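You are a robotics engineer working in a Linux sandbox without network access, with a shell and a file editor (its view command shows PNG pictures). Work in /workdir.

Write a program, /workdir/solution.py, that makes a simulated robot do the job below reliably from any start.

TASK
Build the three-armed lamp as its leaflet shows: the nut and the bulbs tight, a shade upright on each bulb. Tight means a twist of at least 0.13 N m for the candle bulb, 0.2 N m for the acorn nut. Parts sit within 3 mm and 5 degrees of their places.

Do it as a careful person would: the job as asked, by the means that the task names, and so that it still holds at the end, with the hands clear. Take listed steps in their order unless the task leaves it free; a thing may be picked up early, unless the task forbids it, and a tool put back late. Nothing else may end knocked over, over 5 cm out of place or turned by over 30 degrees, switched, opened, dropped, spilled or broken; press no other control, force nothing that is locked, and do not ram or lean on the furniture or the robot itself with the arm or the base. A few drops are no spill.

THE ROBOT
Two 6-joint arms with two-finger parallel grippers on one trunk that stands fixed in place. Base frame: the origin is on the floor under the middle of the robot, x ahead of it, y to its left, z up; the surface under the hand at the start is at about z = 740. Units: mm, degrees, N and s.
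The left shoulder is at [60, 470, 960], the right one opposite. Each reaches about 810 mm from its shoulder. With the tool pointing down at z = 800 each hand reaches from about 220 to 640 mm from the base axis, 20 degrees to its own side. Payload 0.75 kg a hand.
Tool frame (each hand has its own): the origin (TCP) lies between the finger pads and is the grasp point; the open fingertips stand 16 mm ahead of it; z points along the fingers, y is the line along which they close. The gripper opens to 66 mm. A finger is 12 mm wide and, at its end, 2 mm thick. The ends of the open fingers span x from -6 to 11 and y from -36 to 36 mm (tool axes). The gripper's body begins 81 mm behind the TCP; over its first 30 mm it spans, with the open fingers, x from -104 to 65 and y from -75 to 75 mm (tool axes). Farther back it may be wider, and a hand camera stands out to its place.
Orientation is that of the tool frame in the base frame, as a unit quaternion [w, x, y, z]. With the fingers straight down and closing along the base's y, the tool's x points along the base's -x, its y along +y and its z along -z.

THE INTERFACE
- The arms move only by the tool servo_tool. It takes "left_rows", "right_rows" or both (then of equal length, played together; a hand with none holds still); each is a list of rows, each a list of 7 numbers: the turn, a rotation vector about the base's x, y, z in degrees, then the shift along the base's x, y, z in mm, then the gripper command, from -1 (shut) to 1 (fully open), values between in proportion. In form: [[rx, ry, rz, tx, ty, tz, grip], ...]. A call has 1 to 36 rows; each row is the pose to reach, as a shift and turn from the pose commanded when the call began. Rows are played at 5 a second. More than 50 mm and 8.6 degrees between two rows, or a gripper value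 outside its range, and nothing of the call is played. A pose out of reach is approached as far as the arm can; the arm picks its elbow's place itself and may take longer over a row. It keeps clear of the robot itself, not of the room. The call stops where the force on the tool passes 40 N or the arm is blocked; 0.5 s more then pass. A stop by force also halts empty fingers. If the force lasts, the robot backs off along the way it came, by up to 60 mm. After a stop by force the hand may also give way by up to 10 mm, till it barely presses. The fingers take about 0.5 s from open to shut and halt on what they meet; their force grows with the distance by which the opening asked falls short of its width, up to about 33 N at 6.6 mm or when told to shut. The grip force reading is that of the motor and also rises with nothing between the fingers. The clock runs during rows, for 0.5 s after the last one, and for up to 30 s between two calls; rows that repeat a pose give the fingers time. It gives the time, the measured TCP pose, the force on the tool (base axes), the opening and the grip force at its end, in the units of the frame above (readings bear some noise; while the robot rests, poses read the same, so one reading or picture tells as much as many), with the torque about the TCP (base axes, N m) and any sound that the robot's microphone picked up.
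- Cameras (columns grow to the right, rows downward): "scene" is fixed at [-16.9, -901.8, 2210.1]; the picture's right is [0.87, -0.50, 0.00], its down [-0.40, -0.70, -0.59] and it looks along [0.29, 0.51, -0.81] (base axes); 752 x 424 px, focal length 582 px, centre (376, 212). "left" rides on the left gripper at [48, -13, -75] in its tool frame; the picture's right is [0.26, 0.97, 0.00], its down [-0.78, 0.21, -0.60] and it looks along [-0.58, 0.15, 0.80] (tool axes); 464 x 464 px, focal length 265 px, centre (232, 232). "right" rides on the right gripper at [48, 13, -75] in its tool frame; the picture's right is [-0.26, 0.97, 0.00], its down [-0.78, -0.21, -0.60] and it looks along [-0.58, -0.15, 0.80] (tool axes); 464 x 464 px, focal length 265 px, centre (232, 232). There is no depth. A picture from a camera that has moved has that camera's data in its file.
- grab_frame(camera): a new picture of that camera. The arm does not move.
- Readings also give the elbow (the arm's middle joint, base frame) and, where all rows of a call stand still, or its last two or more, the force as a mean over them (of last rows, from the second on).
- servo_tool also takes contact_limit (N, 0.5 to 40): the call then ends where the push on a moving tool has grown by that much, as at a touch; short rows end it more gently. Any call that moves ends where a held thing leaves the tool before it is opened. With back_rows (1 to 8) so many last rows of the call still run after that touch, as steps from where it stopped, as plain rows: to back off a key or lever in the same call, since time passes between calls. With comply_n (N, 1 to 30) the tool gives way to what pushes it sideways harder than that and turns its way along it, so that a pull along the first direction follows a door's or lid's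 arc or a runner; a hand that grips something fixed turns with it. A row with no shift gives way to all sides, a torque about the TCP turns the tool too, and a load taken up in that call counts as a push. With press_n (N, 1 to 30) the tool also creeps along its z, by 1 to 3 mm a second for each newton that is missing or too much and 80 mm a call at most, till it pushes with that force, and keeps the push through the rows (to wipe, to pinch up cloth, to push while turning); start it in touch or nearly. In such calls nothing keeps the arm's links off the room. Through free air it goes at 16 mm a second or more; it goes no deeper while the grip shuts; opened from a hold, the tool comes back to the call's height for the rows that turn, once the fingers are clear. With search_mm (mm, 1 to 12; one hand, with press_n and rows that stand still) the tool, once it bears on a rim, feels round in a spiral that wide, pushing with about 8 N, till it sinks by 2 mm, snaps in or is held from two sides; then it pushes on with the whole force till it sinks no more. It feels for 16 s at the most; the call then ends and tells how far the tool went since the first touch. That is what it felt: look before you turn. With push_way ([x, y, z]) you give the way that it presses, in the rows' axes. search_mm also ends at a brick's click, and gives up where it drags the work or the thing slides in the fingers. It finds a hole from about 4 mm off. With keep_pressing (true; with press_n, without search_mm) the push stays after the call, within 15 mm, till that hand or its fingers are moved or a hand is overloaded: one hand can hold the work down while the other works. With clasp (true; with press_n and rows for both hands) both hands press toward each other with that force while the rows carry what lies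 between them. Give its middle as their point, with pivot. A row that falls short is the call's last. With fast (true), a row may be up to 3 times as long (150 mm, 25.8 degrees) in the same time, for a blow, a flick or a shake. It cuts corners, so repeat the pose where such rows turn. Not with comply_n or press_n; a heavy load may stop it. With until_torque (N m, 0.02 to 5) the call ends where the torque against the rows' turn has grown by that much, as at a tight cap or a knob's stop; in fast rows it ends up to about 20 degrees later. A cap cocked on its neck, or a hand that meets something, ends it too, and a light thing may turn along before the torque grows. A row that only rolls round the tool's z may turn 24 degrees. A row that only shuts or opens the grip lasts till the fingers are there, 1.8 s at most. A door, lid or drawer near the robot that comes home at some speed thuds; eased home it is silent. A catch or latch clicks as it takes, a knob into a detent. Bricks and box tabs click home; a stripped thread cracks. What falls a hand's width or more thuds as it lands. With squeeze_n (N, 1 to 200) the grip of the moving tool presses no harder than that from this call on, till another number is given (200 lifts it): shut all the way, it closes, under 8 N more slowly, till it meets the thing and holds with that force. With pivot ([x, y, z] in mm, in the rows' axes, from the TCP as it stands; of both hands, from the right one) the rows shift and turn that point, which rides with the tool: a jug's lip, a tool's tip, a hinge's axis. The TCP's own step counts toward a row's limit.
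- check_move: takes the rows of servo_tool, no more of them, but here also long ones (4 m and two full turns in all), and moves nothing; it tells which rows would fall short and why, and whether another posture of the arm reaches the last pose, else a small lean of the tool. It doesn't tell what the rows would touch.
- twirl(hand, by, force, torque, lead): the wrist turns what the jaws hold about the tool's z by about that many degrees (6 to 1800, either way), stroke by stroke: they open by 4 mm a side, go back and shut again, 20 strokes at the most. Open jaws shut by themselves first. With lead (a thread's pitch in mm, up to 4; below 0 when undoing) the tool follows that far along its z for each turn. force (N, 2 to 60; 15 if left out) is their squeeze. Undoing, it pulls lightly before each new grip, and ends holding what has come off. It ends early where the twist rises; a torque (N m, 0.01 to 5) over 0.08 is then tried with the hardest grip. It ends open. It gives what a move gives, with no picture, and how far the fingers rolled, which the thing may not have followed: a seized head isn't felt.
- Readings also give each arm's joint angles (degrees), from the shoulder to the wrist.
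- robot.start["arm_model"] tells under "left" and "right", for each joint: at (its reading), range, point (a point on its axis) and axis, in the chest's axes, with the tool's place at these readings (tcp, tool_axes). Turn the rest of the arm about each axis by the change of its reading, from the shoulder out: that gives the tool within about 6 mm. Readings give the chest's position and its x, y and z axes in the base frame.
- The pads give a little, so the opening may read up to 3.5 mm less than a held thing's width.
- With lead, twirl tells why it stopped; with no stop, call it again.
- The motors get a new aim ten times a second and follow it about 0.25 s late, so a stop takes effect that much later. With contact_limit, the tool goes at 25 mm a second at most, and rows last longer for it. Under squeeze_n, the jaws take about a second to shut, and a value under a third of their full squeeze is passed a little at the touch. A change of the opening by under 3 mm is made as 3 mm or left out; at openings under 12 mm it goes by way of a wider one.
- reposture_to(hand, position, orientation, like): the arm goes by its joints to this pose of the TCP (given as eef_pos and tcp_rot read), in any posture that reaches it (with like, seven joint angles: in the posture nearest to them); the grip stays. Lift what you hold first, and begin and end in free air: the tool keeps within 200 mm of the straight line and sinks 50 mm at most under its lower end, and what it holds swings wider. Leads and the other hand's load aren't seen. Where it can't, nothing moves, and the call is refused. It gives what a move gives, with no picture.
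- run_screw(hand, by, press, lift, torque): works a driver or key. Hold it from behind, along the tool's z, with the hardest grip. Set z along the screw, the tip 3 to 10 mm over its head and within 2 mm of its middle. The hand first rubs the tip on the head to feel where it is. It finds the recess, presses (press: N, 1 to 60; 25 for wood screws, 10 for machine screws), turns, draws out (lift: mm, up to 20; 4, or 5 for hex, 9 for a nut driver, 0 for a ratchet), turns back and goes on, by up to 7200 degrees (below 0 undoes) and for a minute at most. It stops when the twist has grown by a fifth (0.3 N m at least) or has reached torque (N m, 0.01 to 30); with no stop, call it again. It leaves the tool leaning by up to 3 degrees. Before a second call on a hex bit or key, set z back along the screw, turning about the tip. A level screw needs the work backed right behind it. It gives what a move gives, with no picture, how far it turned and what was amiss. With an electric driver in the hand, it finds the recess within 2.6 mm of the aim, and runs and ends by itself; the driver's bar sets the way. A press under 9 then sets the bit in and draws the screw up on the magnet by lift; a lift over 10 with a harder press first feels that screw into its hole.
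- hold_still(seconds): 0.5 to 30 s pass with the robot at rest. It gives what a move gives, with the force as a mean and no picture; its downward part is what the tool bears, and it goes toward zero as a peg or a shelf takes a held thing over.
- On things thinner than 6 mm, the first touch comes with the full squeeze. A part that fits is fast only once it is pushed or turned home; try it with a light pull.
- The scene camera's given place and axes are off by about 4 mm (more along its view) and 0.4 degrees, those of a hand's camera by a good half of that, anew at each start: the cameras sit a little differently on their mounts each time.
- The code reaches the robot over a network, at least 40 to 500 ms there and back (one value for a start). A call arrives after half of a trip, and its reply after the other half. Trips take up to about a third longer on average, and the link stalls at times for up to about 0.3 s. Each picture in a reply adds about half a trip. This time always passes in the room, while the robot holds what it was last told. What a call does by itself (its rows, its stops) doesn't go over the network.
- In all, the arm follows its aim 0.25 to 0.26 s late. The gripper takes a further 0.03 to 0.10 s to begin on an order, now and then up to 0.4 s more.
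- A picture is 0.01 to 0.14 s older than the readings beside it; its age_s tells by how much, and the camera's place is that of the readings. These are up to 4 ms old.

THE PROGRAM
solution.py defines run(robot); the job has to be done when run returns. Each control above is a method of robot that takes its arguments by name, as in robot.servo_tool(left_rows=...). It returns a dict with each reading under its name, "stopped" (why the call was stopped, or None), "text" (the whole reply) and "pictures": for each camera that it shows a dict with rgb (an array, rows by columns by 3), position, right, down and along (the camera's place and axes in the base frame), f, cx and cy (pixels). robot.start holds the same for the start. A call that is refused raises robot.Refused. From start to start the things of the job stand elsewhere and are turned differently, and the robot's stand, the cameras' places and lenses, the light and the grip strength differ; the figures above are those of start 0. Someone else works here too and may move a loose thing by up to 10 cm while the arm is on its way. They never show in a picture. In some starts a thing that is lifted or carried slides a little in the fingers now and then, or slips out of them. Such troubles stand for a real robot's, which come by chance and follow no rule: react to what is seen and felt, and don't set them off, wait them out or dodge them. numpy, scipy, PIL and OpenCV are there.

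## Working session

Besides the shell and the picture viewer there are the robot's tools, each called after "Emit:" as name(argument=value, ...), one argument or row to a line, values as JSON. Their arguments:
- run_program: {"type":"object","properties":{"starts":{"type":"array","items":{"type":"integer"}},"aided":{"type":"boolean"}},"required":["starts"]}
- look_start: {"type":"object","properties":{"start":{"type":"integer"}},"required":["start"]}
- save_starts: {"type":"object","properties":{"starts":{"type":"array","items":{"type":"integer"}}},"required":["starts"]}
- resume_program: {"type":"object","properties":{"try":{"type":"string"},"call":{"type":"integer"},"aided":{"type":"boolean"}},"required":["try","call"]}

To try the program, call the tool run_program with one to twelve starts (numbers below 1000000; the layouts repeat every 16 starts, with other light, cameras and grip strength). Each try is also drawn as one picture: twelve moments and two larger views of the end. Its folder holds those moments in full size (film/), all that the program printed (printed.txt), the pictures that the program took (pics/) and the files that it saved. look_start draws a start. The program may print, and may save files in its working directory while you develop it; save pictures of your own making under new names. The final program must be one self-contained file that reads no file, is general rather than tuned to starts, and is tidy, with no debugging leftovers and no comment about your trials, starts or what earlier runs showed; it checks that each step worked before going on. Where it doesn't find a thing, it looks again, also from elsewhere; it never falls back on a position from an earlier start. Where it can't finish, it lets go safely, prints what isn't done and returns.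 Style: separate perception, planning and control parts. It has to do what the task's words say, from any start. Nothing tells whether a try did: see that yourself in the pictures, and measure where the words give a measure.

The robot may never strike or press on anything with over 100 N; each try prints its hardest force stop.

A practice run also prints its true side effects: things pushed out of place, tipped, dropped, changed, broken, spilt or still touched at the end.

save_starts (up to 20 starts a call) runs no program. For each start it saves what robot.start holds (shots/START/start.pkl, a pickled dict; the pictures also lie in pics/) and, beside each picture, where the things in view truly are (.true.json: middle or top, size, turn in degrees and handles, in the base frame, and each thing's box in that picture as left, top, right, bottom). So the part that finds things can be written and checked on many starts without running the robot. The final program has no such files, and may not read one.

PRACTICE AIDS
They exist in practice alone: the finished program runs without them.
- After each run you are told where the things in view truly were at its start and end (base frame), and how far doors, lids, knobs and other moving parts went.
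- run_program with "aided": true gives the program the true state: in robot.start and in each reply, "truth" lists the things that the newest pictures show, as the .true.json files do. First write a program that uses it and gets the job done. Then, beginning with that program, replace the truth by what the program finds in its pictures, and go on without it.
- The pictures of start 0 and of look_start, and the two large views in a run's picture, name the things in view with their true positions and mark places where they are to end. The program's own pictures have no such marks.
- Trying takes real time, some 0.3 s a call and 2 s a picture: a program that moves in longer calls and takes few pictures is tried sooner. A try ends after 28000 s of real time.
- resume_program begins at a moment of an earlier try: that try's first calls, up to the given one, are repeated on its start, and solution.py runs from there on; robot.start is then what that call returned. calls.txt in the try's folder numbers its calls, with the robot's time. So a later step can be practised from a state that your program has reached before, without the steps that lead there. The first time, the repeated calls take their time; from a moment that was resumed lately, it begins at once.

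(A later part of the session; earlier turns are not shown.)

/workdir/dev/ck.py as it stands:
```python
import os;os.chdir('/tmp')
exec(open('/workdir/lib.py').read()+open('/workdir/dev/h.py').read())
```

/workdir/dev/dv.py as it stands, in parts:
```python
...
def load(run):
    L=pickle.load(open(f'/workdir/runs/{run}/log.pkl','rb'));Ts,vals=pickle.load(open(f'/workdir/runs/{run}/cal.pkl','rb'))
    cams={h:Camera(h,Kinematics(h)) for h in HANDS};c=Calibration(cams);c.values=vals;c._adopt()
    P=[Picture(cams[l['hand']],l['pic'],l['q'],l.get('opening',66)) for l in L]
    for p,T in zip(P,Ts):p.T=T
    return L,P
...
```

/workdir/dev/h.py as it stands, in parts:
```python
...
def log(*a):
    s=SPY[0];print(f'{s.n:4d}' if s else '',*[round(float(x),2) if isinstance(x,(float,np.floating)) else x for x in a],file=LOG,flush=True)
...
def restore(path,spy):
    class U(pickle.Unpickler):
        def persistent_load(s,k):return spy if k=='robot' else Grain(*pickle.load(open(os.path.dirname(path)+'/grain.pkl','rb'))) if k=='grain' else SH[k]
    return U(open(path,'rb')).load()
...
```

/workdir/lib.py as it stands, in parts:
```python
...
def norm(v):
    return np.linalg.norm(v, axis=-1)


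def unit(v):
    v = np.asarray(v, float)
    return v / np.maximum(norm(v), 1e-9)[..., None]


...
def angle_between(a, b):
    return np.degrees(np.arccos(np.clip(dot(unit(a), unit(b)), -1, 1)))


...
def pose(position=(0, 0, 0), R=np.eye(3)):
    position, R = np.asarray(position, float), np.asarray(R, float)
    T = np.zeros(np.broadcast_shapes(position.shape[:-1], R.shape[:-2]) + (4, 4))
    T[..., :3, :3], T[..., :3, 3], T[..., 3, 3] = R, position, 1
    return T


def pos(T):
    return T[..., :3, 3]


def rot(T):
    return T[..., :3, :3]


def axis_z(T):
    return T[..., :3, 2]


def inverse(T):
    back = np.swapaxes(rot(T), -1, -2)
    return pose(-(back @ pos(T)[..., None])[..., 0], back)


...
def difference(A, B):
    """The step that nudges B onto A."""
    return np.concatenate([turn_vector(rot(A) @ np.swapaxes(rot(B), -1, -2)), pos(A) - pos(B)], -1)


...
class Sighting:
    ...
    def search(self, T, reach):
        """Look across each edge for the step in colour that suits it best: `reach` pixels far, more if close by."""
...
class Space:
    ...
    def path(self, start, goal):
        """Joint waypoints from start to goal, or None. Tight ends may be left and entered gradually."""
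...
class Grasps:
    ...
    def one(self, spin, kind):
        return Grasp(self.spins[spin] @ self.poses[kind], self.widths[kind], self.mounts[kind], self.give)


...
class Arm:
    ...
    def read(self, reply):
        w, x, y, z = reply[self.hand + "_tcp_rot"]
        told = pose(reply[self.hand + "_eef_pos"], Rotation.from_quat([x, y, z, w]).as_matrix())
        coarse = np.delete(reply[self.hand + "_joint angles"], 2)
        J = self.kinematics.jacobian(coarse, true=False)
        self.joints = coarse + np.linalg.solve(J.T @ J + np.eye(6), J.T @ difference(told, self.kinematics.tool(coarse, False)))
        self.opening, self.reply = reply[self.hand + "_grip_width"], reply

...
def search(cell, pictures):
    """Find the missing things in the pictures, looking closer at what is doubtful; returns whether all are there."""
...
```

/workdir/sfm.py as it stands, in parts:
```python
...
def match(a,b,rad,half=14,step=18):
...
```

View /workdir/runs/023_start101/film.png

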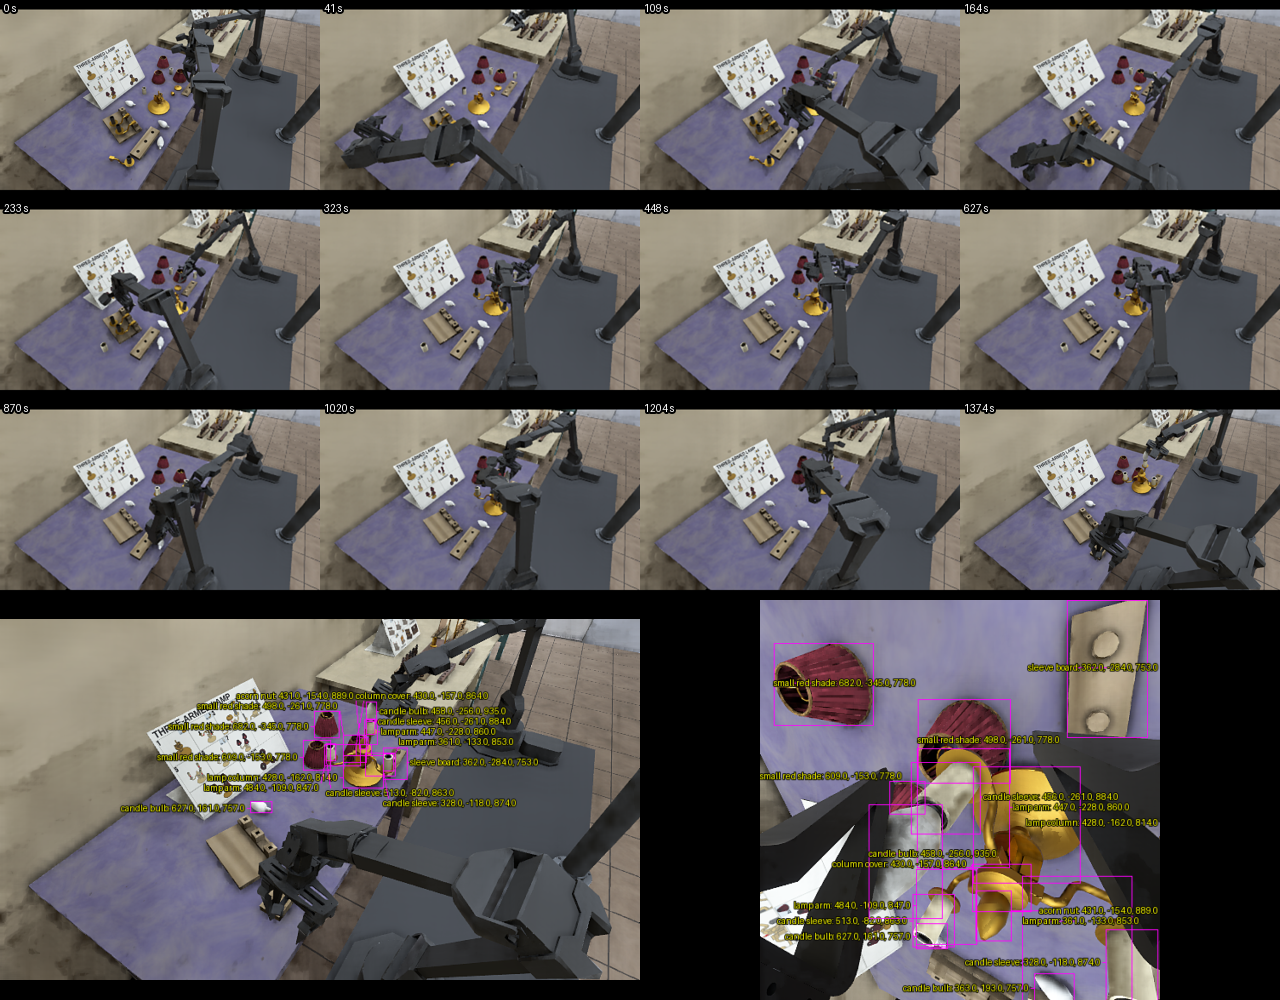

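```bash
cd /workdir; cat > dev/lg.py <<'E'
"""lg.py run [from to] : compact log; without a range, a summary"""
import sys,re,glob
run=sys.argv[1];d=glob.glob(f'/workdir/runs/{run}*')[0] if '_' in run else None
L=open(d+'/log.txt').read().split('\n')
def short(l):
    l=re.sub(r'-?\d+\.\d*',lambda m:(f'{float(m.group()):.1f}' if abs(float(m.group()))>1 else f'{float(m.group()):.2f}'.replace('0.','.')) if abs(float(m.group()))<60 else f'{float(m.group()):.0f}',l)
    l=re.sub(r' +',' ',l).replace('[ ','[').replace(' ]',']');l=re.sub(r'; the commanded pose is now the measured one.*','',l);return l[:210]
if len(sys.argv)>2:
    a,b=map(int,sys.argv[2:4]);skip=sys.argv[4] if len(sys.argv)>4 else 'XXXX'
    for l in L:
        m=re.match(r' *(\d+) ',l)
        if m and a<=int(m.group(1))<=b and not re.search(skip,l):print(short(l))
else:
    o=[]
    for l in L:
        w=l.split()
        if len(w)<2:continue
        if w[1]=='fetch':o.append(f"{w[0]}:{w[2][:2]}{'L' if ' left ' in l else 'R'}{'v' if 'shift' in l else ''}")
        elif w[1]=='haul':o.append(w[0]+':H'+w[2][0].upper())
        elif w[1]=='hand':o.append('>')
        elif w[1]=='tighten':o.append('T'+w[3][0].upper())
        elif w[1]=='MISHAP':o.append(f"[{w[0]} {' '.join(w[2:])[:70]}]")
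        elif w[1]=='END':o.append(l.strip())
        elif 'Error' in l:o.append(l.strip()[:100])
    print(d.split('/')[-1],' '.join(o))
E
for s in 101 108 98 99 96; do python dev/lg.py 023_start$s; done; python dev/lg.py 023_start101 470 700 'recheck (shade|arm rack|bulb rack|sleeve b)|mark|around|shut'
```

```text
023_start101 34:HR 53:slLv 70:arL 101:arL 133:arL 165:coR 191:nuR TL [313 the nut did not come tight on its seat] TL 359:slL 387:slR 415:slR 455:buL TR [543 the bulb did not come tight on its seat] 554:buR [572 the arm is not where it was] [574 the right arm was stopped on its way: stopped in row 24 (right hand): ] [681 the right arm was stopped on its way: stopped in row 4 (right hand): t] ValueError: zero-size array to reduction operation maximum which has no identity 681 END clock 1373.7 cpu 115
023_start108 35:slLv 53:HR [75 the column is not where it was slid to] 87:HL 105:arL [113 no way was found to pass the arm to the right hand] [123 the arm is not where it should be] 136:arL 170:arL 245:arL > 299:coR 334:nuL TL 444:slL 475:slR 506:slR 545:buL TR [612 the bulb is not on its thread] 627:buL TR 716:buL TL 806:buR > [873 the left arm cannot reach that far] [884 the bulb is not where it should be] 896:buL TR [984 the bulb did not come tight on its seat] 995:buR [1003 the right arm was stopped: stopped in row 8 (right hand): the held thi] [1006 the right arm was stopped on its way: stopped in row 5 (right hand): t] [1009 the right arm was stopped on its way: stopped in row 5 (right hand): t] [1012 the right arm was stopped on its way: stopped in row 5 (right hand): t] [1015 the right arm was stopped on its way: stopped in row 5 (right hand): t] 1019 END clock 2165.0 cpu 119
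023_start98 35:shRv 54:HR [78 the column is not where it was slid to] 90:HR [116 the column is not where it was slid to] 127:HR [148 the column is not where it was slid to] 158:HR [177 the column is not where it was slid to] 186:HR 208:arL 248:arL 281:arL > 342:coL 376:nuR TR 489:slR 518:slR 547:slR 577:buL TL 671:buL TR 757:buL [833 the left arm was stopped: stopped in row 5 (left hand): the held thing] TR 911:shR [947 the shade did not stay in its place] 957:shR 986:shR [994 no way was found to pass the shade to the left hand] 1013:shR [1025 no way was found to pass the shade to the left hand] 1047:shR [1061 no way was found to pass the shade to the left hand] 1080:shR [1089 no way was found to pass the shade to the left hand] 1108:shR [1118 no way was found to pass the shade to the left hand] 1137:shR [1145 no way was found to pass the shade to the left hand] 1157 END clock 2368.5 cpu 165
023_start99 39:arLv [57 the arm is not where it should be] 67:arLv 83:HL [106 the column is not where it was slid to] 117:HL [137 the column is not where it was slid to] 146:HL [166 the column is not where it was slid to] 176:HL [201 the column is not where it was slid to] 211:HR 228:arL 260:arL > 314:arL > 361:coR 393:nuL [419 row 1 steps farther than a row can; nothing moved] [430 the nut is not where it should be] 441:nuL TL 560:slR 593:slR 622:slR 664:buL TR 764:buL TL 849:buL TL 940:shR 971:shR [1029 the shade could not be lined up] 1063:shR [1075 the right arm was stopped on its way: out of reach] [1076 the right arm cannot go straight there] [1077 the right arm cannot go straight there] [1078 the right arm cannot go straight there] [1079 the right arm cannot go straight there] 1084 END clock 2547.6 cpu 126
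023_start96 35:buLv 51:coRv 64:nuRv 83:HL 105:arL 134:arL 165:arLv [184 the arm is not where it should be] 206:arL [213 the left arm was stopped: stopped in row 8 (left hand): the held thing] 225:arL > 276:coR [286 the right arm was stopped on its way: stopped in row 7 (right hand): t] 300:coR 328:nuR TL 442:slL 470:slR 499:slR 537:buL TR 643:buL [652 the left arm was stopped: stopped in row 6 (left hand): the held thing] [663 the left arm was stopped on its way: out of reach] ValueError: zero-size array to reduction operation maximum which has no identity 663 END clock 1285.7 cpu 94
 471 load bulb [-1.4 -.95 -.39 1.3 .27 .39] [.50 .75] [119 81]
 471 refit arm [.35 .08 .04 .32 .65 .26] [.64 .84] [55 139] q .72
 471 lined [1.7 3.7 5.0]
 475 load bulb [.29 -.07 .25 -.12 .23 .29] [.57 .80] [122 88]
 475 refit arm [-.08 -.29 -.10 .04 -.15 -.10] [.59 .84] [71 135] q .71
 475 lined [.22 .63 -.09]
 478 pressed [1.1 1.4 -2.2]
 480 load bulb [.53 .17 -.91 -.01 -.93 -.70] [.61 .77] [93 81]
 480 lowered [.55 1.2 -1.9]
 485 refit arm [-.15 -.00 .10 -.17 -.20 .49] [.69 .83] [42 136] q .71
 485 refit bulb [-.30 .95 .03 .84 .44 -1.5] [.68 .84] [82 86] q .65
 485 inspect [.99 .95 -1.5]
 491 refit bulb [.44 -.62 .02 -.03 .25 .55] [.87 .75] [80 61] q .81
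 491 tighten bulb right left 6.5 [.35 .95 6.5]
 505 stroke .00 idle .02 left 4.2 w 32.7
 515 stroke .00 idle .05 left 1.9 w 32.1
 523 stroke .00 idle .09 left 0 w 32.1
 530 call {'until_torque': .08} | stopped in row 17 (right hand): the torque grew by the amount asked
 539 twists [.13 .18 .17 .17 .19 .21 .23 .25 .42] idle .08 rolled -18.1
 539 stroke .42 idle .08 left 0 w 32.1
 543 refit bulb [-.81 1.1 -.10 -4.4 .49 -2.1] [.93 .75] [87 60] q .84
 543 inspect [1.4 4.4 -2.1]
 543 MISHAP the bulb did not come tight on its seat
 543 at tighten < next_move < work
 554 look at [359 -76 928] 4
 554 recheck bulb [626 160 757] [1.4 -.32 .40] q .84
 554 recheck column [373 32.2 806] [.05 -.02 .33] q .85
 554 recheck bulb [354 -76 920] [-.04 -.12 .33] q .92
 554 stock []
 554 fetch bulb [354 -76 920] right scores [2.2 -2.9 5.3] width 35.3 lean .11 tilt .00 [3.6 4.0]
 556 refit bulb [.68 -.09 .02 -.16 .68 .02] [.91] [82] q .91
 569 load bulb [3.5 -9.5 .87 -6.1 -2.9 2.4] [.70 .34] [66 59]
 569 refit arm [.13 .51 1.6 -3.5 .69 .61] [.21 .18] [126 171] q .15
 572 load bulb [.69 -.19 -4.4 -.56 -.01 .46] [.71 .13] [67 43]
 572 refit arm [-.25 .50 .24 -2.4 .08 -.30] [.28 .08] [124 205] q .11
 572 MISHAP the arm is not where it was
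 572 at line_up < mount < fit_one < add_part < next_move < work
 574 call {} | stopped in row 24 (right hand): the held thing left the tool
 574 MISHAP the right arm was stopped on its way: stopped in row 24 (right hand): the held thing left the tool
 574 at follow < go < put_down < unload < free_hands < work
 586 look at [492 -427 760] 4
 586 stock [('bulb', [465, 82, 814], .38)]
 593 look at [465 82 814] 3
 593 stock [('bulb', [295, 107, 905], .35)]
 600 look at [295 107 905] 3
 600 stock []
 606 look at [416 -156 758] 3
 612 look at [336 -148 750] 3
 619 look at [384 -76 858] 3
 619 stock []
 625 look at [484 -212 750] 3
 631 look at [388 -96 742] 3
 639 look at [704 -332 854] 3
 676 recheck bulb [362 192 757] [-.00 .12 .17] q .81
 676 recheck bulb [628 160 758] [-1.3 .34 -.45] q .80
 676 recheck column [373 32.2 807] [.86 -3.6 -.14] q .00
 676 stock []
 681 call {} | stopped in row 4 (right hand): the arm was blocked (hand on something outside)
 681 MISHAP the right arm was stopped on its way: stopped in row 4 (right hand): the arm was blocked (hand on something outside)
 681 at follow < view < look_at < search < look_again < work
 681 Traceback (most recent call last):
 681 END clock 1374 cpu 115
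```

```bash
cd /workdir; python dev/lg.py 023_start108 53 136 'recheck (shade|arm rack|bulb|sleeve)|mark|around|stock \[\]'; echo; python dev/lg.py 023_start98 54 208 'recheck|mark|around|stock \[\]|look at|shut| at '; echo;  python dev/lg.py 023_start99 39 228 'recheck (?!column)|mark|around|stock \[\]|look at| at '
```

```text
 53 refit sleeve [9.4 -.82 -.10 1.0 2.1 -1.7] [.83] [123] q .74
 53 haul right 18.1 [462 -28.7 740] [320 -30.0 740] site [320 -30.0 740] [.00 .00 -15.0 -142 -1.3 .00]
 58 refit column [.01 -.04 .15 .03 .09 .20] [.82] [530] q .81
 65 shut [-.26 .36 .04 -.60 -.65 -1.6] width 18.1 17.8
 66 call {} | stopped in row 30 (right hand): the held thing left the tool
 75 hauled [-.10 -.05 9.9 1.9 -1.1 .34] to site [.06 .07 -14.2 26.3 -16.8 -.34] .04
 75 MISHAP the column is not where it was slid to
 75 at haul < stand_column < next_move < work
 87 look at [293 -12.2 805] 4
 87 recheck cover [386 -221 747] [-.24 .53 .53] q .92
 87 recheck column [292 -12.2 806] [-.56 1.2 -.29] q .06
 87 haul left 18.1 [357 -32.8 740] [320 -30.0 740] site [320 -30.0 740] [.09 .10 40.1 -37.3 2.8 -.14]
 90 refit column [.02 .02 -.02 .17 -.04 -.04] [.90] [551] q .90
 95 shut [.20 .00 .07 1.00 .58 -.37] width 18.1 17.8
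 105 hauled [-.13 .02 .33 1.6 .74 .33] to site [.09 .01 -.14 2.5 -4.2 -.33] .84
 105 fetch arm [560 320 785] left scores [1.8 2.1 5.8] width 13.1 lean 5.9 tilt .00 [-.16 -.16]
 107 refit arm [.28 -.08 .11 .04 .24 -.97] [.86] [257] q .81
 112 shut [.09 -.07 .04 -.70 .18 -1.6] width 13.1 13.2
 113 MISHAP no way was found to pass the arm to the right hand
 113 at hand_over < fetch < fit_one < add_part < next_move < work
 123 refit arm [-2.3 .35 5.0 -1.8 2.3 .66] [.12] [293] q .05
 123 MISHAP the arm is not where it should be
 123 at put_down < unload < free_hands < work
 136 look at [480 520 769] 4
 136 stock [('arm', [484, 537, 755], .74)]
 136 fetch arm [439 278 806] left scores [2.1 2.1 -3.6] width 13.1 lean 1.5 tilt .00 [-.16 -.16]

 54 refit shade [.52 -.13 .54 .20 -1.9 -.37] [.63] [450] q .44
 54 haul right 18.1 [519 10.0 740] [330 -40.0 740] site [330 -40.0 740] [.00 .00 30.0 -189 -50.0 .00]
 59 refit column [.08 .09 .14 .37 .19 -.62] [.90] [524] q .90
 68 call {} | stopped in row 18 (right hand): the held thing left the tool
 78 hauled [-.01 -.14 20.9 .37 -.47 -.61] to site [-.11 .06 -3.4 -97 -57.1 .61] .04
 78 MISHAP the column is not where it was slid to
 90 haul right 18.1 [485 7.1 740] [330 -40.0 740] site [330 -40.0 740] [-.19 -.07 20.8 -155 -47.1 .10]
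 95 refit column [-.17 .14 .11 -.14 .17 -.50] [.91] [550] q .91
 105 call {} | stopped in row 16 (right hand): the held thing left the tool
 116 hauled [.25 -.31 -58.8 1.5 -1.5 -.00] to site [-.42 .28 70 -72 -49.1 .00] .04
 116 MISHAP the column is not where it was slid to
 127 haul right 18.1 [457 2.1 740] [330 -40.0 740] site [330 -40.0 740] [-.10 -.04 14.9 -127 -42.1 .05]
 131 refit column [-.07 .13 .17 .01 .37 -.53] [.89] [538] q .89
 138 call {} | stopped in row 19 (right hand): the held thing left the tool
 148 hauled [-.32 -.03 -38.7 -.21 -1.2 .12] to site [.19 .01 43.3 -28.6 -36.1 -.12] .03
 148 MISHAP the column is not where it was slid to
 158 haul right 18.1 [417 -8.9 740] [330 -40.0 740] site [330 -40.0 740] [-.17 -.09 10.6 -87 -31.1 .04]
 161 refit column [-.22 -.02 .10 -.04 -.18 -.51] [.87] [497] q .87
 168 call {} | stopped in row 19 (right hand): the held thing left the tool
 177 hauled [-.23 -.21 -50.5 1.8 -.91 .55] to site [.09 .18 51.0 6.2 -21.4 -.55] .06
 177 MISHAP the column is not where it was slid to
 186 haul right 18.1 [379 -21.5 740] [330 -40.0 740] site [330 -40.0 740] [-.05 -.16 11.1 -48.6 -18.5 .09]
 189 refit column [.01 -.08 -.02 .19 -.18 -.37] [.89] [518] q .89
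 208 hauled [-.17 .08 .71 .09 1.7 .06] to site [.07 -.16 -1.1 3.2 -7.0 -.06] .81
 208 fetch arm [392 280 806] left scores [1.8 2.1 -5.2] width 13.1 lean 1.4 tilt .00 [-.16 -.16]

 39 calibration [[.00 -.10 .00 2.0 -.00 -.60 .20 .20 -.00 2.0 .90 -.00]
 39 stock [('column', [587, 56.0, 806], .84), ('shade', [475, -379, 778], .63), ('shade', [656, -164, 779], .61), ('shade', [625, -351, 778], .58), ('arm rack', [559, 306, 767], .78), ('bulb rack', [384, 336, 7
 39 fetch arm [431 22.2 784] left scores [9.7 7.7] width 13.1 lean 18.8 shift to [389 507 776]
 42 refit arm [.54 -.47 -.24 .05 .09 -1.0] [.78] [281] q .72
 47 shut [.11 -.22 -.11 .20 -1.2 -.05] width 13.1 13.3
 57 refit arm [-.80 .23 1.3 2.1 -1.7 .78] [.02] [293] q .00
 57 MISHAP the arm is not where it should be
 67 stock [('arm', [440, 516, 756], .64)]
 67 fetch arm [409 121 757] left scores [7.9] width 20.7 lean 9.6 shift to [546 565 748]
 69 refit arm [.35 .47 -.14 .13 .11 .21] [.62] [216] q .53
 74 shut [-.10 -.22 -.00 .41 -.95 .51] width 20.7 20.0
 83 refit arm [-6.0 .34 -.63 1.1 1.4 -.56] [.73] [232] q .67
 83 haul left 18.1 [587 55.6 740] [360 20.0 740] site [360 20.0 740] [-.00 .00 22.5 -227 -35.6 .00]
 88 refit column [.09 .01 .08 -.11 .17 .34] [.92] [495] q .89
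 95 shut [.09 .18 .13 -.19 .63 -1.6] width 18.1 17.8
 96 call {} | stopped in row 23 (left hand): the held thing left the tool
 106 hauled [-.10 -.11 -1.6 .51 -1.3 -.12] to site [.09 .18 19.4 -94 17.4 .12] .04
 106 MISHAP the column is not where it was slid to
 117 recheck column [453 3.9 806] [1.2 3.6 .15] q .04
 117 haul left 18.1 [530 30.7 740] [360 20.0 740] site [360 20.0 740] [-.07 -.01 -9.4 -170 -10.7 -.16]
 120 refit column [-.14 -.02 .10 -.12 .03 -.29] [.89] [534] q .88
 126 shut [-.01 .08 -.14 1.5 -.31 .47] width 18.1 17.8
 127 call {} | stopped in row 22 (left hand): the held thing left the tool
 137 hauled [.05 .04 -54.2 1.2 2.6 -.63] to site [-.04 .01 53.8 -46.0 21.9 .63] .02
 137 MISHAP the column is not where it was slid to
 146 recheck column [405 -4.5 806] [3.5 -.23 -.56] q .03
 146 haul left 18.1 [482 29.3 740] [360 20.0 740] site [360 20.0 740] [.08 .02 -7.8 -122 -9.3 .09]
 150 refit column [-.06 .03 .05 -.13 .24 .06] [.82] [553] q .79
 155 shut [-.04 -.09 .07 -.25 -.17 -.55] width 18.1 17.8
 156 call {} | stopped in row 18 (left hand): the held thing left the tool
 166 hauled [.30 -.13 4.1 .35 2.1 -.06] to site [-.31 .18 -4.2 -18.2 21.9 .06] .04
 166 MISHAP the column is not where it was slid to
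 176 recheck column [378 -4.0 806] [1.6 -.17 .70] q .03
 176 haul left 18.1 [454 26.0 740] [360 20.0 740] site [360 20.0 740] [.03 .02 -6.3 -94 -6.0 -.17]
 181 refit column [-.05 -.13 .11 .34 .23 .04] [.88] [521] q .88
 190 shut [.12 .09 -.29 .01 .02 -.91] width 18.1 17.8
 191 call {} | stopped in row 21 (left hand): the held thing left the tool
 201 hauled [.15 -.05 3.3 1.7 .11 -.49] to site [-.16 .10 -.67 29.9 23.6 .49] .03
 201 MISHAP the column is not where it was slid to
 211 recheck column [328 -3.7 806] [1.0 .15 -.17] q .03
 211 haul right 18.1 [403 27.3 740] [360 20.0 740] site [360 20.0 740] [.01 .05 -17.8 -43.0 -7.3 .03]
 213 refit column [-.04 .02 -.00 .24 -.03 .07] [.61] [529] q .56
 218 shut [.06 .17 .04 -.70 .34 -.87] width 18.1 17.8
 228 hauled [-.07 -.05 .28 -1.5 .09 -.02] to site [.07 .10 1.1 -13.8 9.8 .02] .72
 228 fetch arm [652 385 773] left scores [2.4 -6.6 -4.3] width 13.1 lean 45.8 tilt 15.0 [-.16 -3.2]
```

```bash
cd /workdir; cat src/e_fitting.py; sed -n '/^def rated/,/^def find/p;/^def best_views/,/^def /p;/^def verify/,/^def /p' src/f_finding.py | head -120
```

```text
# ======================================================================================
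# Perception: fitting a shape's edges to pictures
# ======================================================================================

def hidden(points, eye, things):
    """Which points the things hide from the eye."""
    ways, lengths = unit(eye - points), norm(eye - points)
    blocked = np.zeros(len(points), bool)
    for thing in things:
        along = dot(thing.middle - points, ways)
        half = np.sqrt(np.maximum(thing.shape.radius ** 2 - norm(thing.middle - points) ** 2 + along ** 2, 0))
        first, last = np.maximum(along - half, 2), np.minimum(along + half, lengths - 10)
        near = (first < last) & ~blocked
        if near.any():
            steps = np.linspace(first[near], last[near], int((last - first)[near].max() / thing.shape.wall) + 2).T
            blocked[near] = thing.distance(points[near, None] + ways[near, None] * steps[..., None], 1).min(1) < -0.35
    return blocked


class Sighting:
    """The edges that a thing should show in one picture, and where the picture has them."""

    def __init__(self, thing, picture, others=(), carrier=np.eye(4)):
        self.picture, self.carrier = picture, carrier
        placed = Thing(thing.shape, carrier @ thing.T)
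        eye = apply(inverse(placed.T), pos(picture.T)[None])[0]
        self.scale = picture.focal / norm(eye - thing.shape.middle)
        columns = thing.shape.edges(eye, max(1.5, 4.5 / self.scale))
        points = apply(placed.T, columns[0])
        keep = picture.sees(points, 6)[1] & (points[:, 2] > TABLE_Z - 3)
        keep[keep] = ~hidden(points[keep], pos(picture.T), [placed, *others])
        self.points, self.tangents, self.outward, self.outline, self.materials = (c[keep] for c in columns)
        self.reach = self.targets = self.normals = self.strength = None

    def search(self, T, reach):
        """Look across each edge for the step in colour that suits it best: `reach` pixels far, more if close by."""
        picture, T = self.picture, self.carrier @ T
        reach = self.reach = 2 + (reach - 2) * np.clip(self.scale, 1, 3)
        uv, along, out = (picture.project(apply(T, self.points + d))[0] for d in (0, self.tangents * 0.2, self.outward * 0.2))
        along = unit(along - uv)
        normals = along[:, ::-1] * [1, -1]
        normals *= np.where(dot(normals, out - uv) < 0, -1, 1)[:, None]
        offsets = np.arange(-2 * np.ceil(reach) - 6, 2 * np.ceil(reach) + 7) / 2
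        lines = uv[:, None] + normals[:, None] * offsets[:, None]
        colour = sum(sample(picture.colour, lines + along[:, None] * s) for s in (-1.2, 0, 1.2)) / 3
        slope = norm(np.gradient(colour, axis=1)) * 2
        contrast = norm(np.gradient(np.log(colour + 12), axis=1)) * 2
        own = np.zeros(lines.shape[:2], np.float32)
        for material in np.unique(self.materials):
            rows = self.materials == material
            own[rows] = sample(picture.classes[material], lines[rows]) / 255
        inner, outer = np.roll(own, 4, 1), np.roll(own, -4, 1)
        score = contrast / (contrast + 0.12) * (0.25 + 0.75 * inner)
        score *= np.where(self.outline[:, None], 1 - 0.45 * outer, 0.8)
        score *= (slope >= np.roll(slope, 1, 1)) & (slope > np.roll(slope, -1, 1)) & (np.abs(offsets) <= reach)
        best = np.clip((score * np.exp(-(offsets / reach) ** 2)).argmax(1), 1, len(offsets) - 2)
        rows = np.arange(len(uv))
        before, peak, after = (slope[rows, best + k] for k in (-1, 0, 1))
        found = offsets[best] + np.clip((after - before) / np.maximum(2 * peak - before - after, 1e-6), -1, 1) / 4
        self.normals, self.targets = normals, dot(uv, normals) + found
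        self.strength = ramp(score[rows, best], 0.08, 0.4)

    def residuals(self, T):
        """Pixel gaps, and how they change as the edge points move."""
        picture = self.picture
        points = apply(self.carrier @ T, self.points)
        uv, depth = picture.project(points)
        slant = dot(self.normals, uv - picture.centre)[:, None]
        gradient = np.hstack([self.normals * picture.focal, -slant]) / np.maximum(depth, 1)[:, None] @ rot(picture.T).T
        return dot(uv, self.normals) - self.targets, gradient, points


class Fit:
    """A fitted pose, with the number of edge points expected in each picture and the share that was found."""

    def __init__(self, T, shares, counts):
        self.T, self.shares, self.counts = T, np.array(shares), np.array(counts)
        self.share = float(self.shares @ self.counts / max(self.counts.sum(), 1))


def fit_pose(thing, pictures, others=(), slack=(6.0, 6.0), reaches=(10, 6, 3.5, 2, 2), carriers=None):
    """Fit a thing to pictures. `slack` is the doubt in its turn and place: two or six numbers.

    With `carriers`, the thing's pose counts from a frame that stood at these poses for the pictures.
    """
    slack = np.repeat(slack, 6 // len(slack)) ** -2.0
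    carriers = [np.eye(4)] * len(pictures) if carriers is None else carriers
    start, T = thing.T @ pose(thing.shape.middle), thing.T
    sightings = []
    for stage, reach in enumerate(reaches):
        if stage % 2 == 0 and (stage < len(reaches) - 1 or not stage):
            sightings = [Sighting(Thing(thing.shape, T), p, others, c) for p, c in zip(pictures, carriers)]
        usable = [s for s in sightings if len(s.points) > 5]
        for sighting in usable:
            sighting.search(T, reach)
        for narrowing in (2.5, 4, 4):
            centred = T @ pose(thing.shape.middle)
            H, g = np.diag(slack), slack * difference(centred, start)
            for s in usable:
                gaps, gradient, points = s.residuals(T)
                levers = apply(inverse(s.carrier), points) - pos(centred)
                J = np.einsum("ni,nij->nj", gradient @ rot(s.carrier), motion_jacobian(levers))
                weights = s.strength / ((s.reach / narrowing) ** 2 + gaps ** 2) / 4
                H, g = H + J.T @ (J * weights[:, None]), g + J.T @ (gaps * weights)
            T = nudged(centred, -np.linalg.solve(H, g)) @ pose(-thing.shape.middle)
    shares = [float(np.mean(s.strength * ramp(np.abs(s.residuals(T)[0]), 1.6, 0.8))) if len(s.points) > 5 else 0.0
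              for s in sightings]
    return Fit(T, shares, [len(s.points) for s in sightings])


def best_fit(shape, starts, pictures, others, slack, carriers=None):
    """Fit a shape from each of several poses, and finish the fit that suits the pictures best."""
    rough = [fit_pose(Thing(shape, T), pictures[:4], others, slack, (9, 6, 3), carriers) for T in starts]
    T = max(rough, key=lambda fit: fit.share).T
    return fit_pose(Thing(shape, T), pictures, others, slack, (4, 3, 2, 2), carriers)


def fit_sockets(column, pictures, others):
    """Find how a column is turned, once its place is known."""
    turned = [Thing(COLUMN, T) for T in column.T @ pose(R=about(Z, np.arange(-60, 60, 10)))]
    best = max((fit_pose(thing, pictures[:3], others, (0.1, 0.1, 8, 0.3, 0.3, 0.2), (3,)) for thing in turned), key=lambda fit: fit.share)
    return fit_pose(Thing(COLUMN, best.T), pictures, others, (0.2, 0.2, 8, 2, 2, 0.6), (3, 2, 2))


def fit_spokes(shade, pictures):
    """The shade's pose, turned so that one of its three bright spokes lies along its x."""
    poses = shade.T @ pose(R=about(Z, np.arange(0, 360, 4)))
    points = apply(poses, spread(*SPOKE, 2.5)).reshape(-1, 3)
    total, count = np.zeros(len(points)), np.zeros(len(points))
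    for picture in pictures:
        seen = picture.sees(points)[1] & ~hidden(points, pos(picture.T), [shade])
        if seen.any():
            light = np.log(sample(picture.colour, picture.project(points)[0][None])[0, :, 0] + 25)
            total, count = total + seen * (light - np.median(light[seen])), count + seen
    scores = total.reshape(3, 30, -1).sum((0, 2)) / (count.reshape(3, 30, -1).sum((0, 2)) + 5)
    return poses[ndimage.gaussian_filter1d(scores, 1, mode="wrap").argmax()]
def best_views(thing, pictures, count=6):
    """The pictures that show a thing largest, from different sides."""
    points = apply(thing.T, thing.shape.points[:40])
    sights = np.array([thing.middle - pos(picture.T) for picture in pictures])
    worth = np.array([picture.sees(points)[1].mean() for picture in pictures]) * (150 / np.maximum(norm(sights), 100)) ** 1.5
    chosen = []
    while len(chosen) < count and worth.max() > 0.03:
        chosen.append(worth.argmax())
        worth = worth * ramp(angle_between(sights, sights[chosen[-1]]), -15, 45)
        worth[chosen] = 0
    return [pictures[k] for k in chosen]


def colour_match(thing, pictures, others=()):
def rated(shape, fit, pictures, others):
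    """The thing at a fitted pose, with its quality from edges and colours."""
    thing = Thing(shape, fit.T)
    thing.quality = fit.share * np.sqrt(colour_match(thing, pictures, others)) * ramp(fit.counts.sum(), 10, 50)
    return thing


def verify(guess, pictures, others):
def verify(guess, pictures, others):
    """Fit a guess to the pictures that show it best; returns the thing as they have it."""
    """Fit a guess to the pictures that show it best; returns the thing as they have it."""
    shape, views, starts = guess.shape, best_views(guess, pictures), [guess.T]
    shape, views, starts = guess.shape, best_views(guess, pictures), [guess.T]
    if shape is NUT:
    if shape is NUT:
        axes = np.vstack([heading(np.arange(0, 360, 45)), Z])
        axes = np.vstack([heading(np.arange(0, 360, 45)), Z])
        starts += list(pose(guess.middle, frame(axes, np.cross(axes, [0.1, 0.2, 1]))) @ pose(-shape.middle))
        starts += list(pose(guess.middle, frame(axes, np.cross(axes, [0.1, 0.2, 1]))) @ pose(-shape.middle))
    fit = best_fit(shape, starts, views, others, (0.3, 0.3, 8, 8, 8, 0.6) if shape in STANDING else (12, 6))
    fit = best_fit(shape, starts, views, others, (0.3, 0.3, 8, 8, 8, 0.6) if shape in STANDING else (12, 6))
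    if shape is COLUMN:
    if shape is COLUMN:
        fit = fit_sockets(Thing(shape, fit.T), views, others)
        fit = fit_sockets(Thing(shape, fit.T), views, others)
    thing = rated(shape, fit, views, others)
    thing = rated(shape, fit, views, others)
    if shape is SHADE:
    if shape is SHADE:
        thing.T = fit_spokes(thing, views)
        thing.T = fit_spokes(thing, views)
    if shape is SLEEVE and axis_z(thing.T)[2] < 0:
    if shape is SLEEVE and axis_z(thing.T)[2] < 0:
        thing.T = thing.T @ SLEEVE_FLIP
        thing.T = thing.T @ SLEEVE_FLIP
    return thing
    return thing




def overlap(a, b):
def overlap(a, b):
    """The share of a's surface that lies in or on b."""
    return float((b.distance(apply(a.T, a.shape.points), 5) < 1).mean())


def is_sure(thing):
    return thing.quality > (0.45 if thing.shape is SHADE or thing.shape in STANDING else 0.6)


def find(shape, count, votes, pictures, known):
```

```bash
cd /workdir; cat > /tmp/hl.py <<'E'
import pickle,numpy as np
from scipy.spatial.transform import Rotation as R
np.set_printoptions(precision=1,suppress=True,linewidth=200)
for run,hand,ns in (('101','right',[44]),('96','left',[]),('108','right',[66]),('108','left',[96]),('98','right',[68,105,138,168,198]),('99','left',[96,127,156,191]),('99','right',[219])):
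    C={c[0]:c for c in pickle.load(open(f'runs/023_start{run}/calls.pkl','rb'))}
    if not ns:ns=[n for n in range(85,100) if C[n][1]=='servo_tool' and len(C[n][2].get(hand+'_rows',[]))>20]
    for n in ns:
        if len(C[n][2].get(hand+'_rows',[]))<10:n=[k for k in range(n-4,n+4) if len(C[k][2].get(hand+'_rows',[]))>10][0]
        a,b=C[n-1][3],C[n][3];w,x,y,z=a[hand+'_tcp_rot'];M=R.from_quat([x,y,z,w]).as_matrix()
        d=np.array(b[hand+'_eef_pos'])-a[hand+'_eef_pos'];rows=C[n][2][hand+'_rows']
        print(run,n,'stop' if b['stopped'] else 'ok  ','z',M[:,2],'pull in tool',M.T@d/np.linalg.norm(d),'moved',d,'rows',len(rows),'gf',a[hand+'_grasp_force'],'w',b[hand+'_grip_width'],'F',b[hand+'_contact_force'])
E
python /tmp/hl.py
```

```text
101 44 ok   z [ 0.   0.5 -0.9] pull in tool [-0.4 -0.9 -0.3] moved [-88.9 -45.2  -0.6] rows 29 gf 29.1 w 17.8 F [16.2, 3.3, 1.2]
96 87 ok   z [ 0.1 -0.1 -1. ] pull in tool [-0.4 -0.9 -0. ] moved [ 185.2 -403.8   56.8] rows 21 gf 0.0 w 65.9 F [-6.8, 2.4, 0.3]
96 95 ok   z [ 0.1 -0.5 -0.8] pull in tool [0.3 0.9 0.2] moved [-132.6  -67.1   -3.9] rows 36 gf 24.3 w 18.1 F [17.3, 5.8, -4.6]
96 96 ok   z [-0.  -0.5 -0.8] pull in tool [0.5 0.8 0.3] moved [-103.7  -58.8   -0.1] rows 21 gf 25.2 w 18.1 F [11.4, 3.0, -3.1]
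108 66 stop z [-0.  0. -1.] pull in tool [0.5 0.9 0. ] moved [-171.6   19.4   -1.2] rows 34 gf 32.5 w 0.0 F [-0.3, -0.3, 0.7]
108 96 ok   z [ 0.  0. -1.] pull in tool [0.4 0.9 0. ] moved [-56.    7.9  -3.6] rows 17 gf 33.2 w 17.8 F [11.1, 0.7, -1.9]
98 68 stop z [ 0.5  0.  -0.9] pull in tool [-0.9  0.  -0.5] moved [-91.4   0.2  -3.2] rows 36 gf 26.0 w 0.0 F [-1.8, -3.4, -0.6]
98 105 stop z [ 0.3  0.  -1. ] pull in tool [-1.  -0.1 -0.3] moved [-82.   -1.5   1.2] rows 36 gf 26.3 w 0.0 F [-2.6, -4.6, 0.2]
98 138 stop z [ 0.3  0.1 -1. ] pull in tool [-1.  -0.1 -0.2] moved [-95.6  -9.7  -3.8] rows 33 gf 25.9 w 0.0 F [-1.1, -0.9, -0.5]
98 168 stop z [ 0.  0. -1.] pull in tool [-1.  -0.2 -0. ] moved [-91.9 -12.6  -1.9] rows 26 gf 26.0 w 0.0 F [0.0, 0.9, 0.1]
98 197 ok   z [ 0.  0. -1.] pull in tool [ 0.4  0.9 -0. ] moved [-57.2 -13.1  -0.6] rows 19 gf 25.8 w 17.9 F [14.1, 11.7, 0.2]
99 96 stop z [ 0.4 -0.3 -0.9] pull in tool [ 0.4 -0.9 -0.3] moved [-131.   -53.3    0.6] rows 36 gf 30.2 w 0.0 F [-2.9, 1.9, -0.4]
99 127 stop z [ 0.5 -0.  -0.9] pull in tool [-0.8  0.4 -0.5] moved [-122.4  -31.6   -1.6] rows 36 gf 29.7 w 0.0 F [-1.3, 2.5, -0.6]
99 156 stop z [ 0.3 -0.  -1. ] pull in tool [-0.9  0.4 -0.3] moved [-100.1  -30.2   -0.6] rows 31 gf 29.9 w 0.0 F [-2.2, 2.8, 0.0]
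99 191 stop z [ 0.  0. -1.] pull in tool [-0.9  0.4 -0. ] moved [-120.8  -26.7   -1.6] rows 26 gf 29.4 w 0.0 F [-0.3, -1.0, 0.5]
99 219 ok   z [-0.1  0.3 -0.9] pull in tool [ 0.2 -1.  -0. ] moved [-37.1 -19.6  -0.1] rows 18 gf 29.6 w 17.8 F [16.5, 2.3, 0.0]
```

```bash
cd /workdir; cat > /tmp/hl.py <<'E'
exec(open('/workdir/dev/ck.py').read())
import glob
for run,hand,ns in (('101','right',[44]),('96','left',[95]),('108','right',[66]),('108','left',[96]),('98','right',[68,105,138,168,197]),('99','left',[96,127,156,191]),('99','right',[219])):
    d_=f'/workdir/runs/023_start{run}';C={c[0]:c for c in pickle.load(open(d_+'/calls.pkl','rb'))}
    cks=sorted(int(os.path.basename(f)[:-3]) for f in glob.glob(d_+'/*.ck'))
    for n in ns:
        job=restore(f'{d_}/{max(k for k in cks if k<n)}.ck',None);col=job.column;nxt=restore(f'{d_}/{min(k for k in cks if k>n)}.ck',None).column
        arm=job.cell.arms[hand=='right'];arm.read(C[n-1][3]);T=arm.tool;arm.read(C[n][3]);d=pos(arm.tool)-pos(T)
        loc=inverse(col.T)@T;tip=pos(loc@pose([2.5,0,8]));rad=unit((rot(col.T)@tip)*[1,1,0])
        print(run,n,'stop' if C[n][3]['stopped'] else 'ok  ','tip r,z',norm(tip[:2]).round(1),tip[2].round(1),'pull vs radial',angle_between(d,rad).round(),'tilt',(90-angle_between(-axis_z(T),rad)).round(),'hand',norm(d).round(),'col',difference(nxt.T,col.T)[2:5].round(),'hand turn',difference(arm.tool,T)[2].round())
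E
python /tmp/hl.py
```

```text
101 44 ok   tip r,z 21.5 85.0 pull vs radial 61.0 tilt 30.0 hand 99.0 col [ -3. -87. -44.] hand turn -2.0
96 95 ok   tip r,z 19.4 84.8 pull vs radial 108.0 tilt 30.0 hand 149.0 col [ -22. -253. -121.] hand turn -12.0
108 66 stop tip r,z 22.9 82.5 pull vs radial 64.0 tilt -0.0 hand 173.0 col [ -55. -104.   -4.] hand turn -11.0
108 96 ok   tip r,z 22.5 82.8 pull vs radial 109.0 tilt 0.0 hand 57.0 col [ 40. -40.   7.] hand turn 40.0
98 68 stop tip r,z 21.8 81.7 pull vs radial 4.0 tilt 30.0 hand 91.0 col [  9. -34.  -3.] hand turn 13.0
98 105 stop tip r,z 21.9 82.7 pull vs radial 6.0 tilt 15.0 hand 82.0 col [  6. -28.  -5.] hand turn 9.0
98 138 stop tip r,z 19.8 83.7 pull vs radial 7.0 tilt 15.0 hand 96.0 col [  4. -40. -11.] hand turn 10.0
98 168 stop tip r,z 20.8 83.3 pull vs radial 10.0 tilt 0.0 hand 93.0 col [ -0. -38. -13.] hand turn 10.0
98 197 ok   tip r,z 23.5 82.5 pull vs radial 115.0 tilt 0.0 hand 59.0 col [ 12. -52. -11.] hand turn 12.0
99 96 stop tip r,z 23.6 81.6 pull vs radial 56.0 tilt 30.0 hand 141.0 col [ 32. -56. -25.] hand turn 5.0
99 127 stop tip r,z 21.9 83.6 pull vs radial 18.0 tilt 30.0 hand 126.0 col [ -2. -48.  -1.] hand turn -9.0
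99 156 stop tip r,z 23.8 83.0 pull vs radial 23.0 tilt 15.0 hand 104.0 col [ -1. -28.  -3.] hand turn -8.0
99 191 stop tip r,z 23.2 82.4 pull vs radial 21.0 tilt 0.0 hand 124.0 col [ 11. -51.   1.] hand turn -9.0
99 219 ok   tip r,z 21.6 83.2 pull vs radial 98.0 tilt 15.0 hand 42.0 col [-19. -29. -17.] hand turn -19.0
```

```bash
cd /workdir; python dev/lg.py 023_start108 245 299 'mark|around|refit col'; echo;python dev/lg.py 023_start108 545 627 'recheck (?!column)|mark|stock \[\]|refit arm|lined'; echo; python dev/lg.py 023_start108 806 896 'recheck (?!column)|mark|around|stock \[\]|look at'; echo;  python dev/lg.py 023_start108 960 996 'recheck (?!column)|mark|around|stock \[\]|look at'
```

```text
 245 refit arm [.84 -.61 -.33 -.32 -.57 -.27] [.83 .73] [273 187] q .72
 245 inspect [1.0 .65 -.27]
 245 fetch arm [484 537 755] left scores [-3.6] width 20.7 lean 6.3 tilt 105 [-.16 -.16]
 248 refit arm [.17 .51 -.56 .26 -.51 -.31] [.63] [205] q .59
 252 shut [.14 -.14 -.13 -.09 -.85 .87] width 20.7 19.8
 253 hand over arm to right [514 63 952] 13.1 True
 259 load arm [-.53 .52 .40 -.69 .28 -.92] [.66 .68] [119 258]
 262 load arm [.55 -.19 -.40 .64 .32 .57] [.61 .68] [119 262]
 269 shut [-.35 .26 .34 -.74 .33 -.84] width 13.1 13.2
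 279 load arm [.19 2.8 .53 .22 -.56 -.52] [.80 .66] [45 134]
 279 lined [3.2 2.8 14.7]
 282 load arm [.02 -.40 -.21 .04 .22 .89] [.72 .67] [49 107]
 282 lined [.60 1.5 1.3]
 287 load arm [.86 .24 .20 -.00 .20 -.25] [.80 .71] [45 104]
 287 lined [1.1 .17 .40]
 292 pressed [.56 .33 -.24]
 294 load arm [-.63 -.11 .24 -1.6 .08 1.1] [.74 .53] [17 69]
 294 lowered [1.3 1.8 -1.0]
 299 refit arm [.50 1.1 .10 .15 -.19 -.15] [.81 .78] [160 281] q .70
 299 inspect [1.2 .24 -.15]
 299 fetch cover [385 -221 748] right scores [3.8] width 51.6 lean .39 tilt .00 [2.9 2.8]

 545 refit sleeve [-.13 -.11 -.14 -.13 .65 .22] [.95 .91] [91 126] q .91
 545 inspect [.17 .66 .22]
 545 fetch bulb [366 505 757] left scores [.52 3.2 .11] width 35.3 lean 43.7 tilt 60 [3.6 4.0]
 547 refit bulb [.54 -.18 -.10 -.17 .02 -.67] [.87] [103] q .86
 551 around .19 [.14 -.13 -.22 .06 .13 .12]
 552 shut [-.24 .24 -.06 -1.4 -1.5 -.85] width 35.3 33.2
 559 load bulb [.07 -2.3 .34 -.02 .59 2.4] [.64 .72] [129 75]
 564 load bulb [-.04 .74 -.19 .03 -.15 -.60] [.68 .83] [129 94]
 569 load bulb [-.72 -.17 -.46 .50 -.03 -.17] [.60 .82] [129 91]
 574 pressed [.82 1.6 -1.2]
 576 load bulb [-.33 .08 -.66 -1.00 -.31 .10] [.67 .85] [105 91]
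 576 lowered [.68 1.2 -.78]
 581 refit bulb [-1.1 .62 -.01 .51 -.15 -1.4] [.74 .88] [91 98] q .80
 581 inspect [1.3 .53 -1.4]
 588 refit bulb [.49 -.38 .01 .06 .91 .55] [.75 .75] [82 75] q .74
 588 tighten bulb right left 6.7 [.68 .85 6.7]
 594 around 1.1 [-.18 -.16 -.09 .50 -1.5 -.96]
 595 shut [-.38 .08 -.19 -.82 -1.2 -1.9] width 35.3 31.6
 604 stroke .00 idle .06 left 4.4 w 31.6
 612 MISHAP the bulb is not on its thread
 612 at tighten < next_move < work
 627 look at [418 -68 928] 4
 627 recheck column [317 -25.6 806] [-2.0 .07 -.91] q .83
 627 stock [('bulb', [434, -84, 757], .68)]
 627 fetch bulb [595 67 758] left scores [.83 .63 -9.7] width 35.3 lean 43.8 tilt 60 [3.6 4.0]

 806 refit bulb [-.22 1.1 -.03 2.2 1.1 -2.1] [.68 .88] [92 55] q .75
 806 inspect [1.1 2.5 -2.1]
 806 fetch bulb [434 -84 757] right scores [-10.5] width 35.3 lean 35.2 tilt 135 [3.9 4.0]
 810 refit bulb [-.23 -1.2 -.41 -.33 -.31 1.5] [.71] [115] q .69
 817 shut [-.38 .51 -.16 -2.7 -.55 -3.0] width 35.3 32.0
 818 hand over bulb to left [318 -133 946] 35.3 True
 825 load bulb [1.2 -.22 -2.8 -.30 -1.2 -.68] [.60 .94] [105 78]
 828 load bulb [1.9 -.14 -2.1 -.07 -.03 .16] [.62 .85] [103 57]
 833 shut [-.47 -.33 -.03 .75 -1.3 .94] width 35.3 31.6
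 843 load bulb [-.12 1.1 .14 .92 1.1 .46] [.62 .58] [61 56]
 843 refit arm [-.03 .01 1.6 1.4 -.92 .84] [.77 .66] [83 118] q .52
 843 lined [.83 3.8 16.1]
 851 load bulb [.25 -.17 .09 -.18 .08 -.13] [.65 .70] [61 63]
 851 refit arm [.17 -.33 -.29 .43 -.08 .57] [.96 .77] [46 92] q .73
 851 lined [.11 2.0 -1.7]
 859 load bulb [.13 -.22 .01 -.03 -.32 -.35] [.68 .76] [62 66]
 859 refit arm [.12 .08 -.26 .22 -.40 .33] [1.00 .76] [43 92] q .72
 859 lined [.41 2.4 2.4]
 863 load bulb [.12 .63 .07 .32 .00 .68] [.68 .71] [62 67]
 863 refit arm [.16 -.05 -.17 .11 -.27 .28] [1.00 .73] [40 90] q .68
 863 lined [1.1 1.4 -1.6]
 867 load bulb [-.19 -.33 -.08 -.29 .34 -.21] [.58 .68] [62 68]
 867 refit arm [.07 -.14 .07 .02 -.01 .40] [.92 .81] [48 91] q .75
 867 lined [.48 .83 .34]
 870 pressed [.47 1.3 -2.6]
 872 load bulb [.88 7.6 2.6 5.4 -.93 .34] [.41 .76] [70 58]
 872 lowered [7.9 4.7 -1.6]
 873 MISHAP the left arm cannot reach that far
 873 at go < line_up < mount < fit_one < add_part < next_move < work
 884 refit bulb [-.23 -.12 .60 -.34 -6.2 -.36] [.06] [85] q .05
 884 MISHAP the bulb is not where it should be
 884 at put_down < unload < free_hands < work
 896 stock [('bulb', [443, 433, 757], .78)]
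 896 fetch bulb [443 433 757] left scores [2.6] width 35.3 lean 30.6 tilt 60 [3.9 4.0]

 966 stroke .00 idle .05 left 0 w 32.0
 973 call {'until_torque': .08} | stopped in row 16 (right hand): the torque grew by the amount asked
 980 twists [.23 .26 .24 .27 .24 .27 .59] idle .03 rolled -25.6
 980 stroke .59 idle .03 left 0 w 32.2
 984 refit bulb [-.18 -.02 -.19 -5.5 .02 -1.1] [.89 .62] [90 58] q .77
 984 inspect [.19 5.5 -1.1]
 984 MISHAP the bulb did not come tight on its seat
 984 at tighten < next_move < work
 995 recheck column [315 -25.5 805] [-6.2 -2.4 .22] q .80
 995 fetch bulb [221 -93 919] right scores [3.9] width 35.3 lean .62 tilt .00 [3.9 4.0]
```

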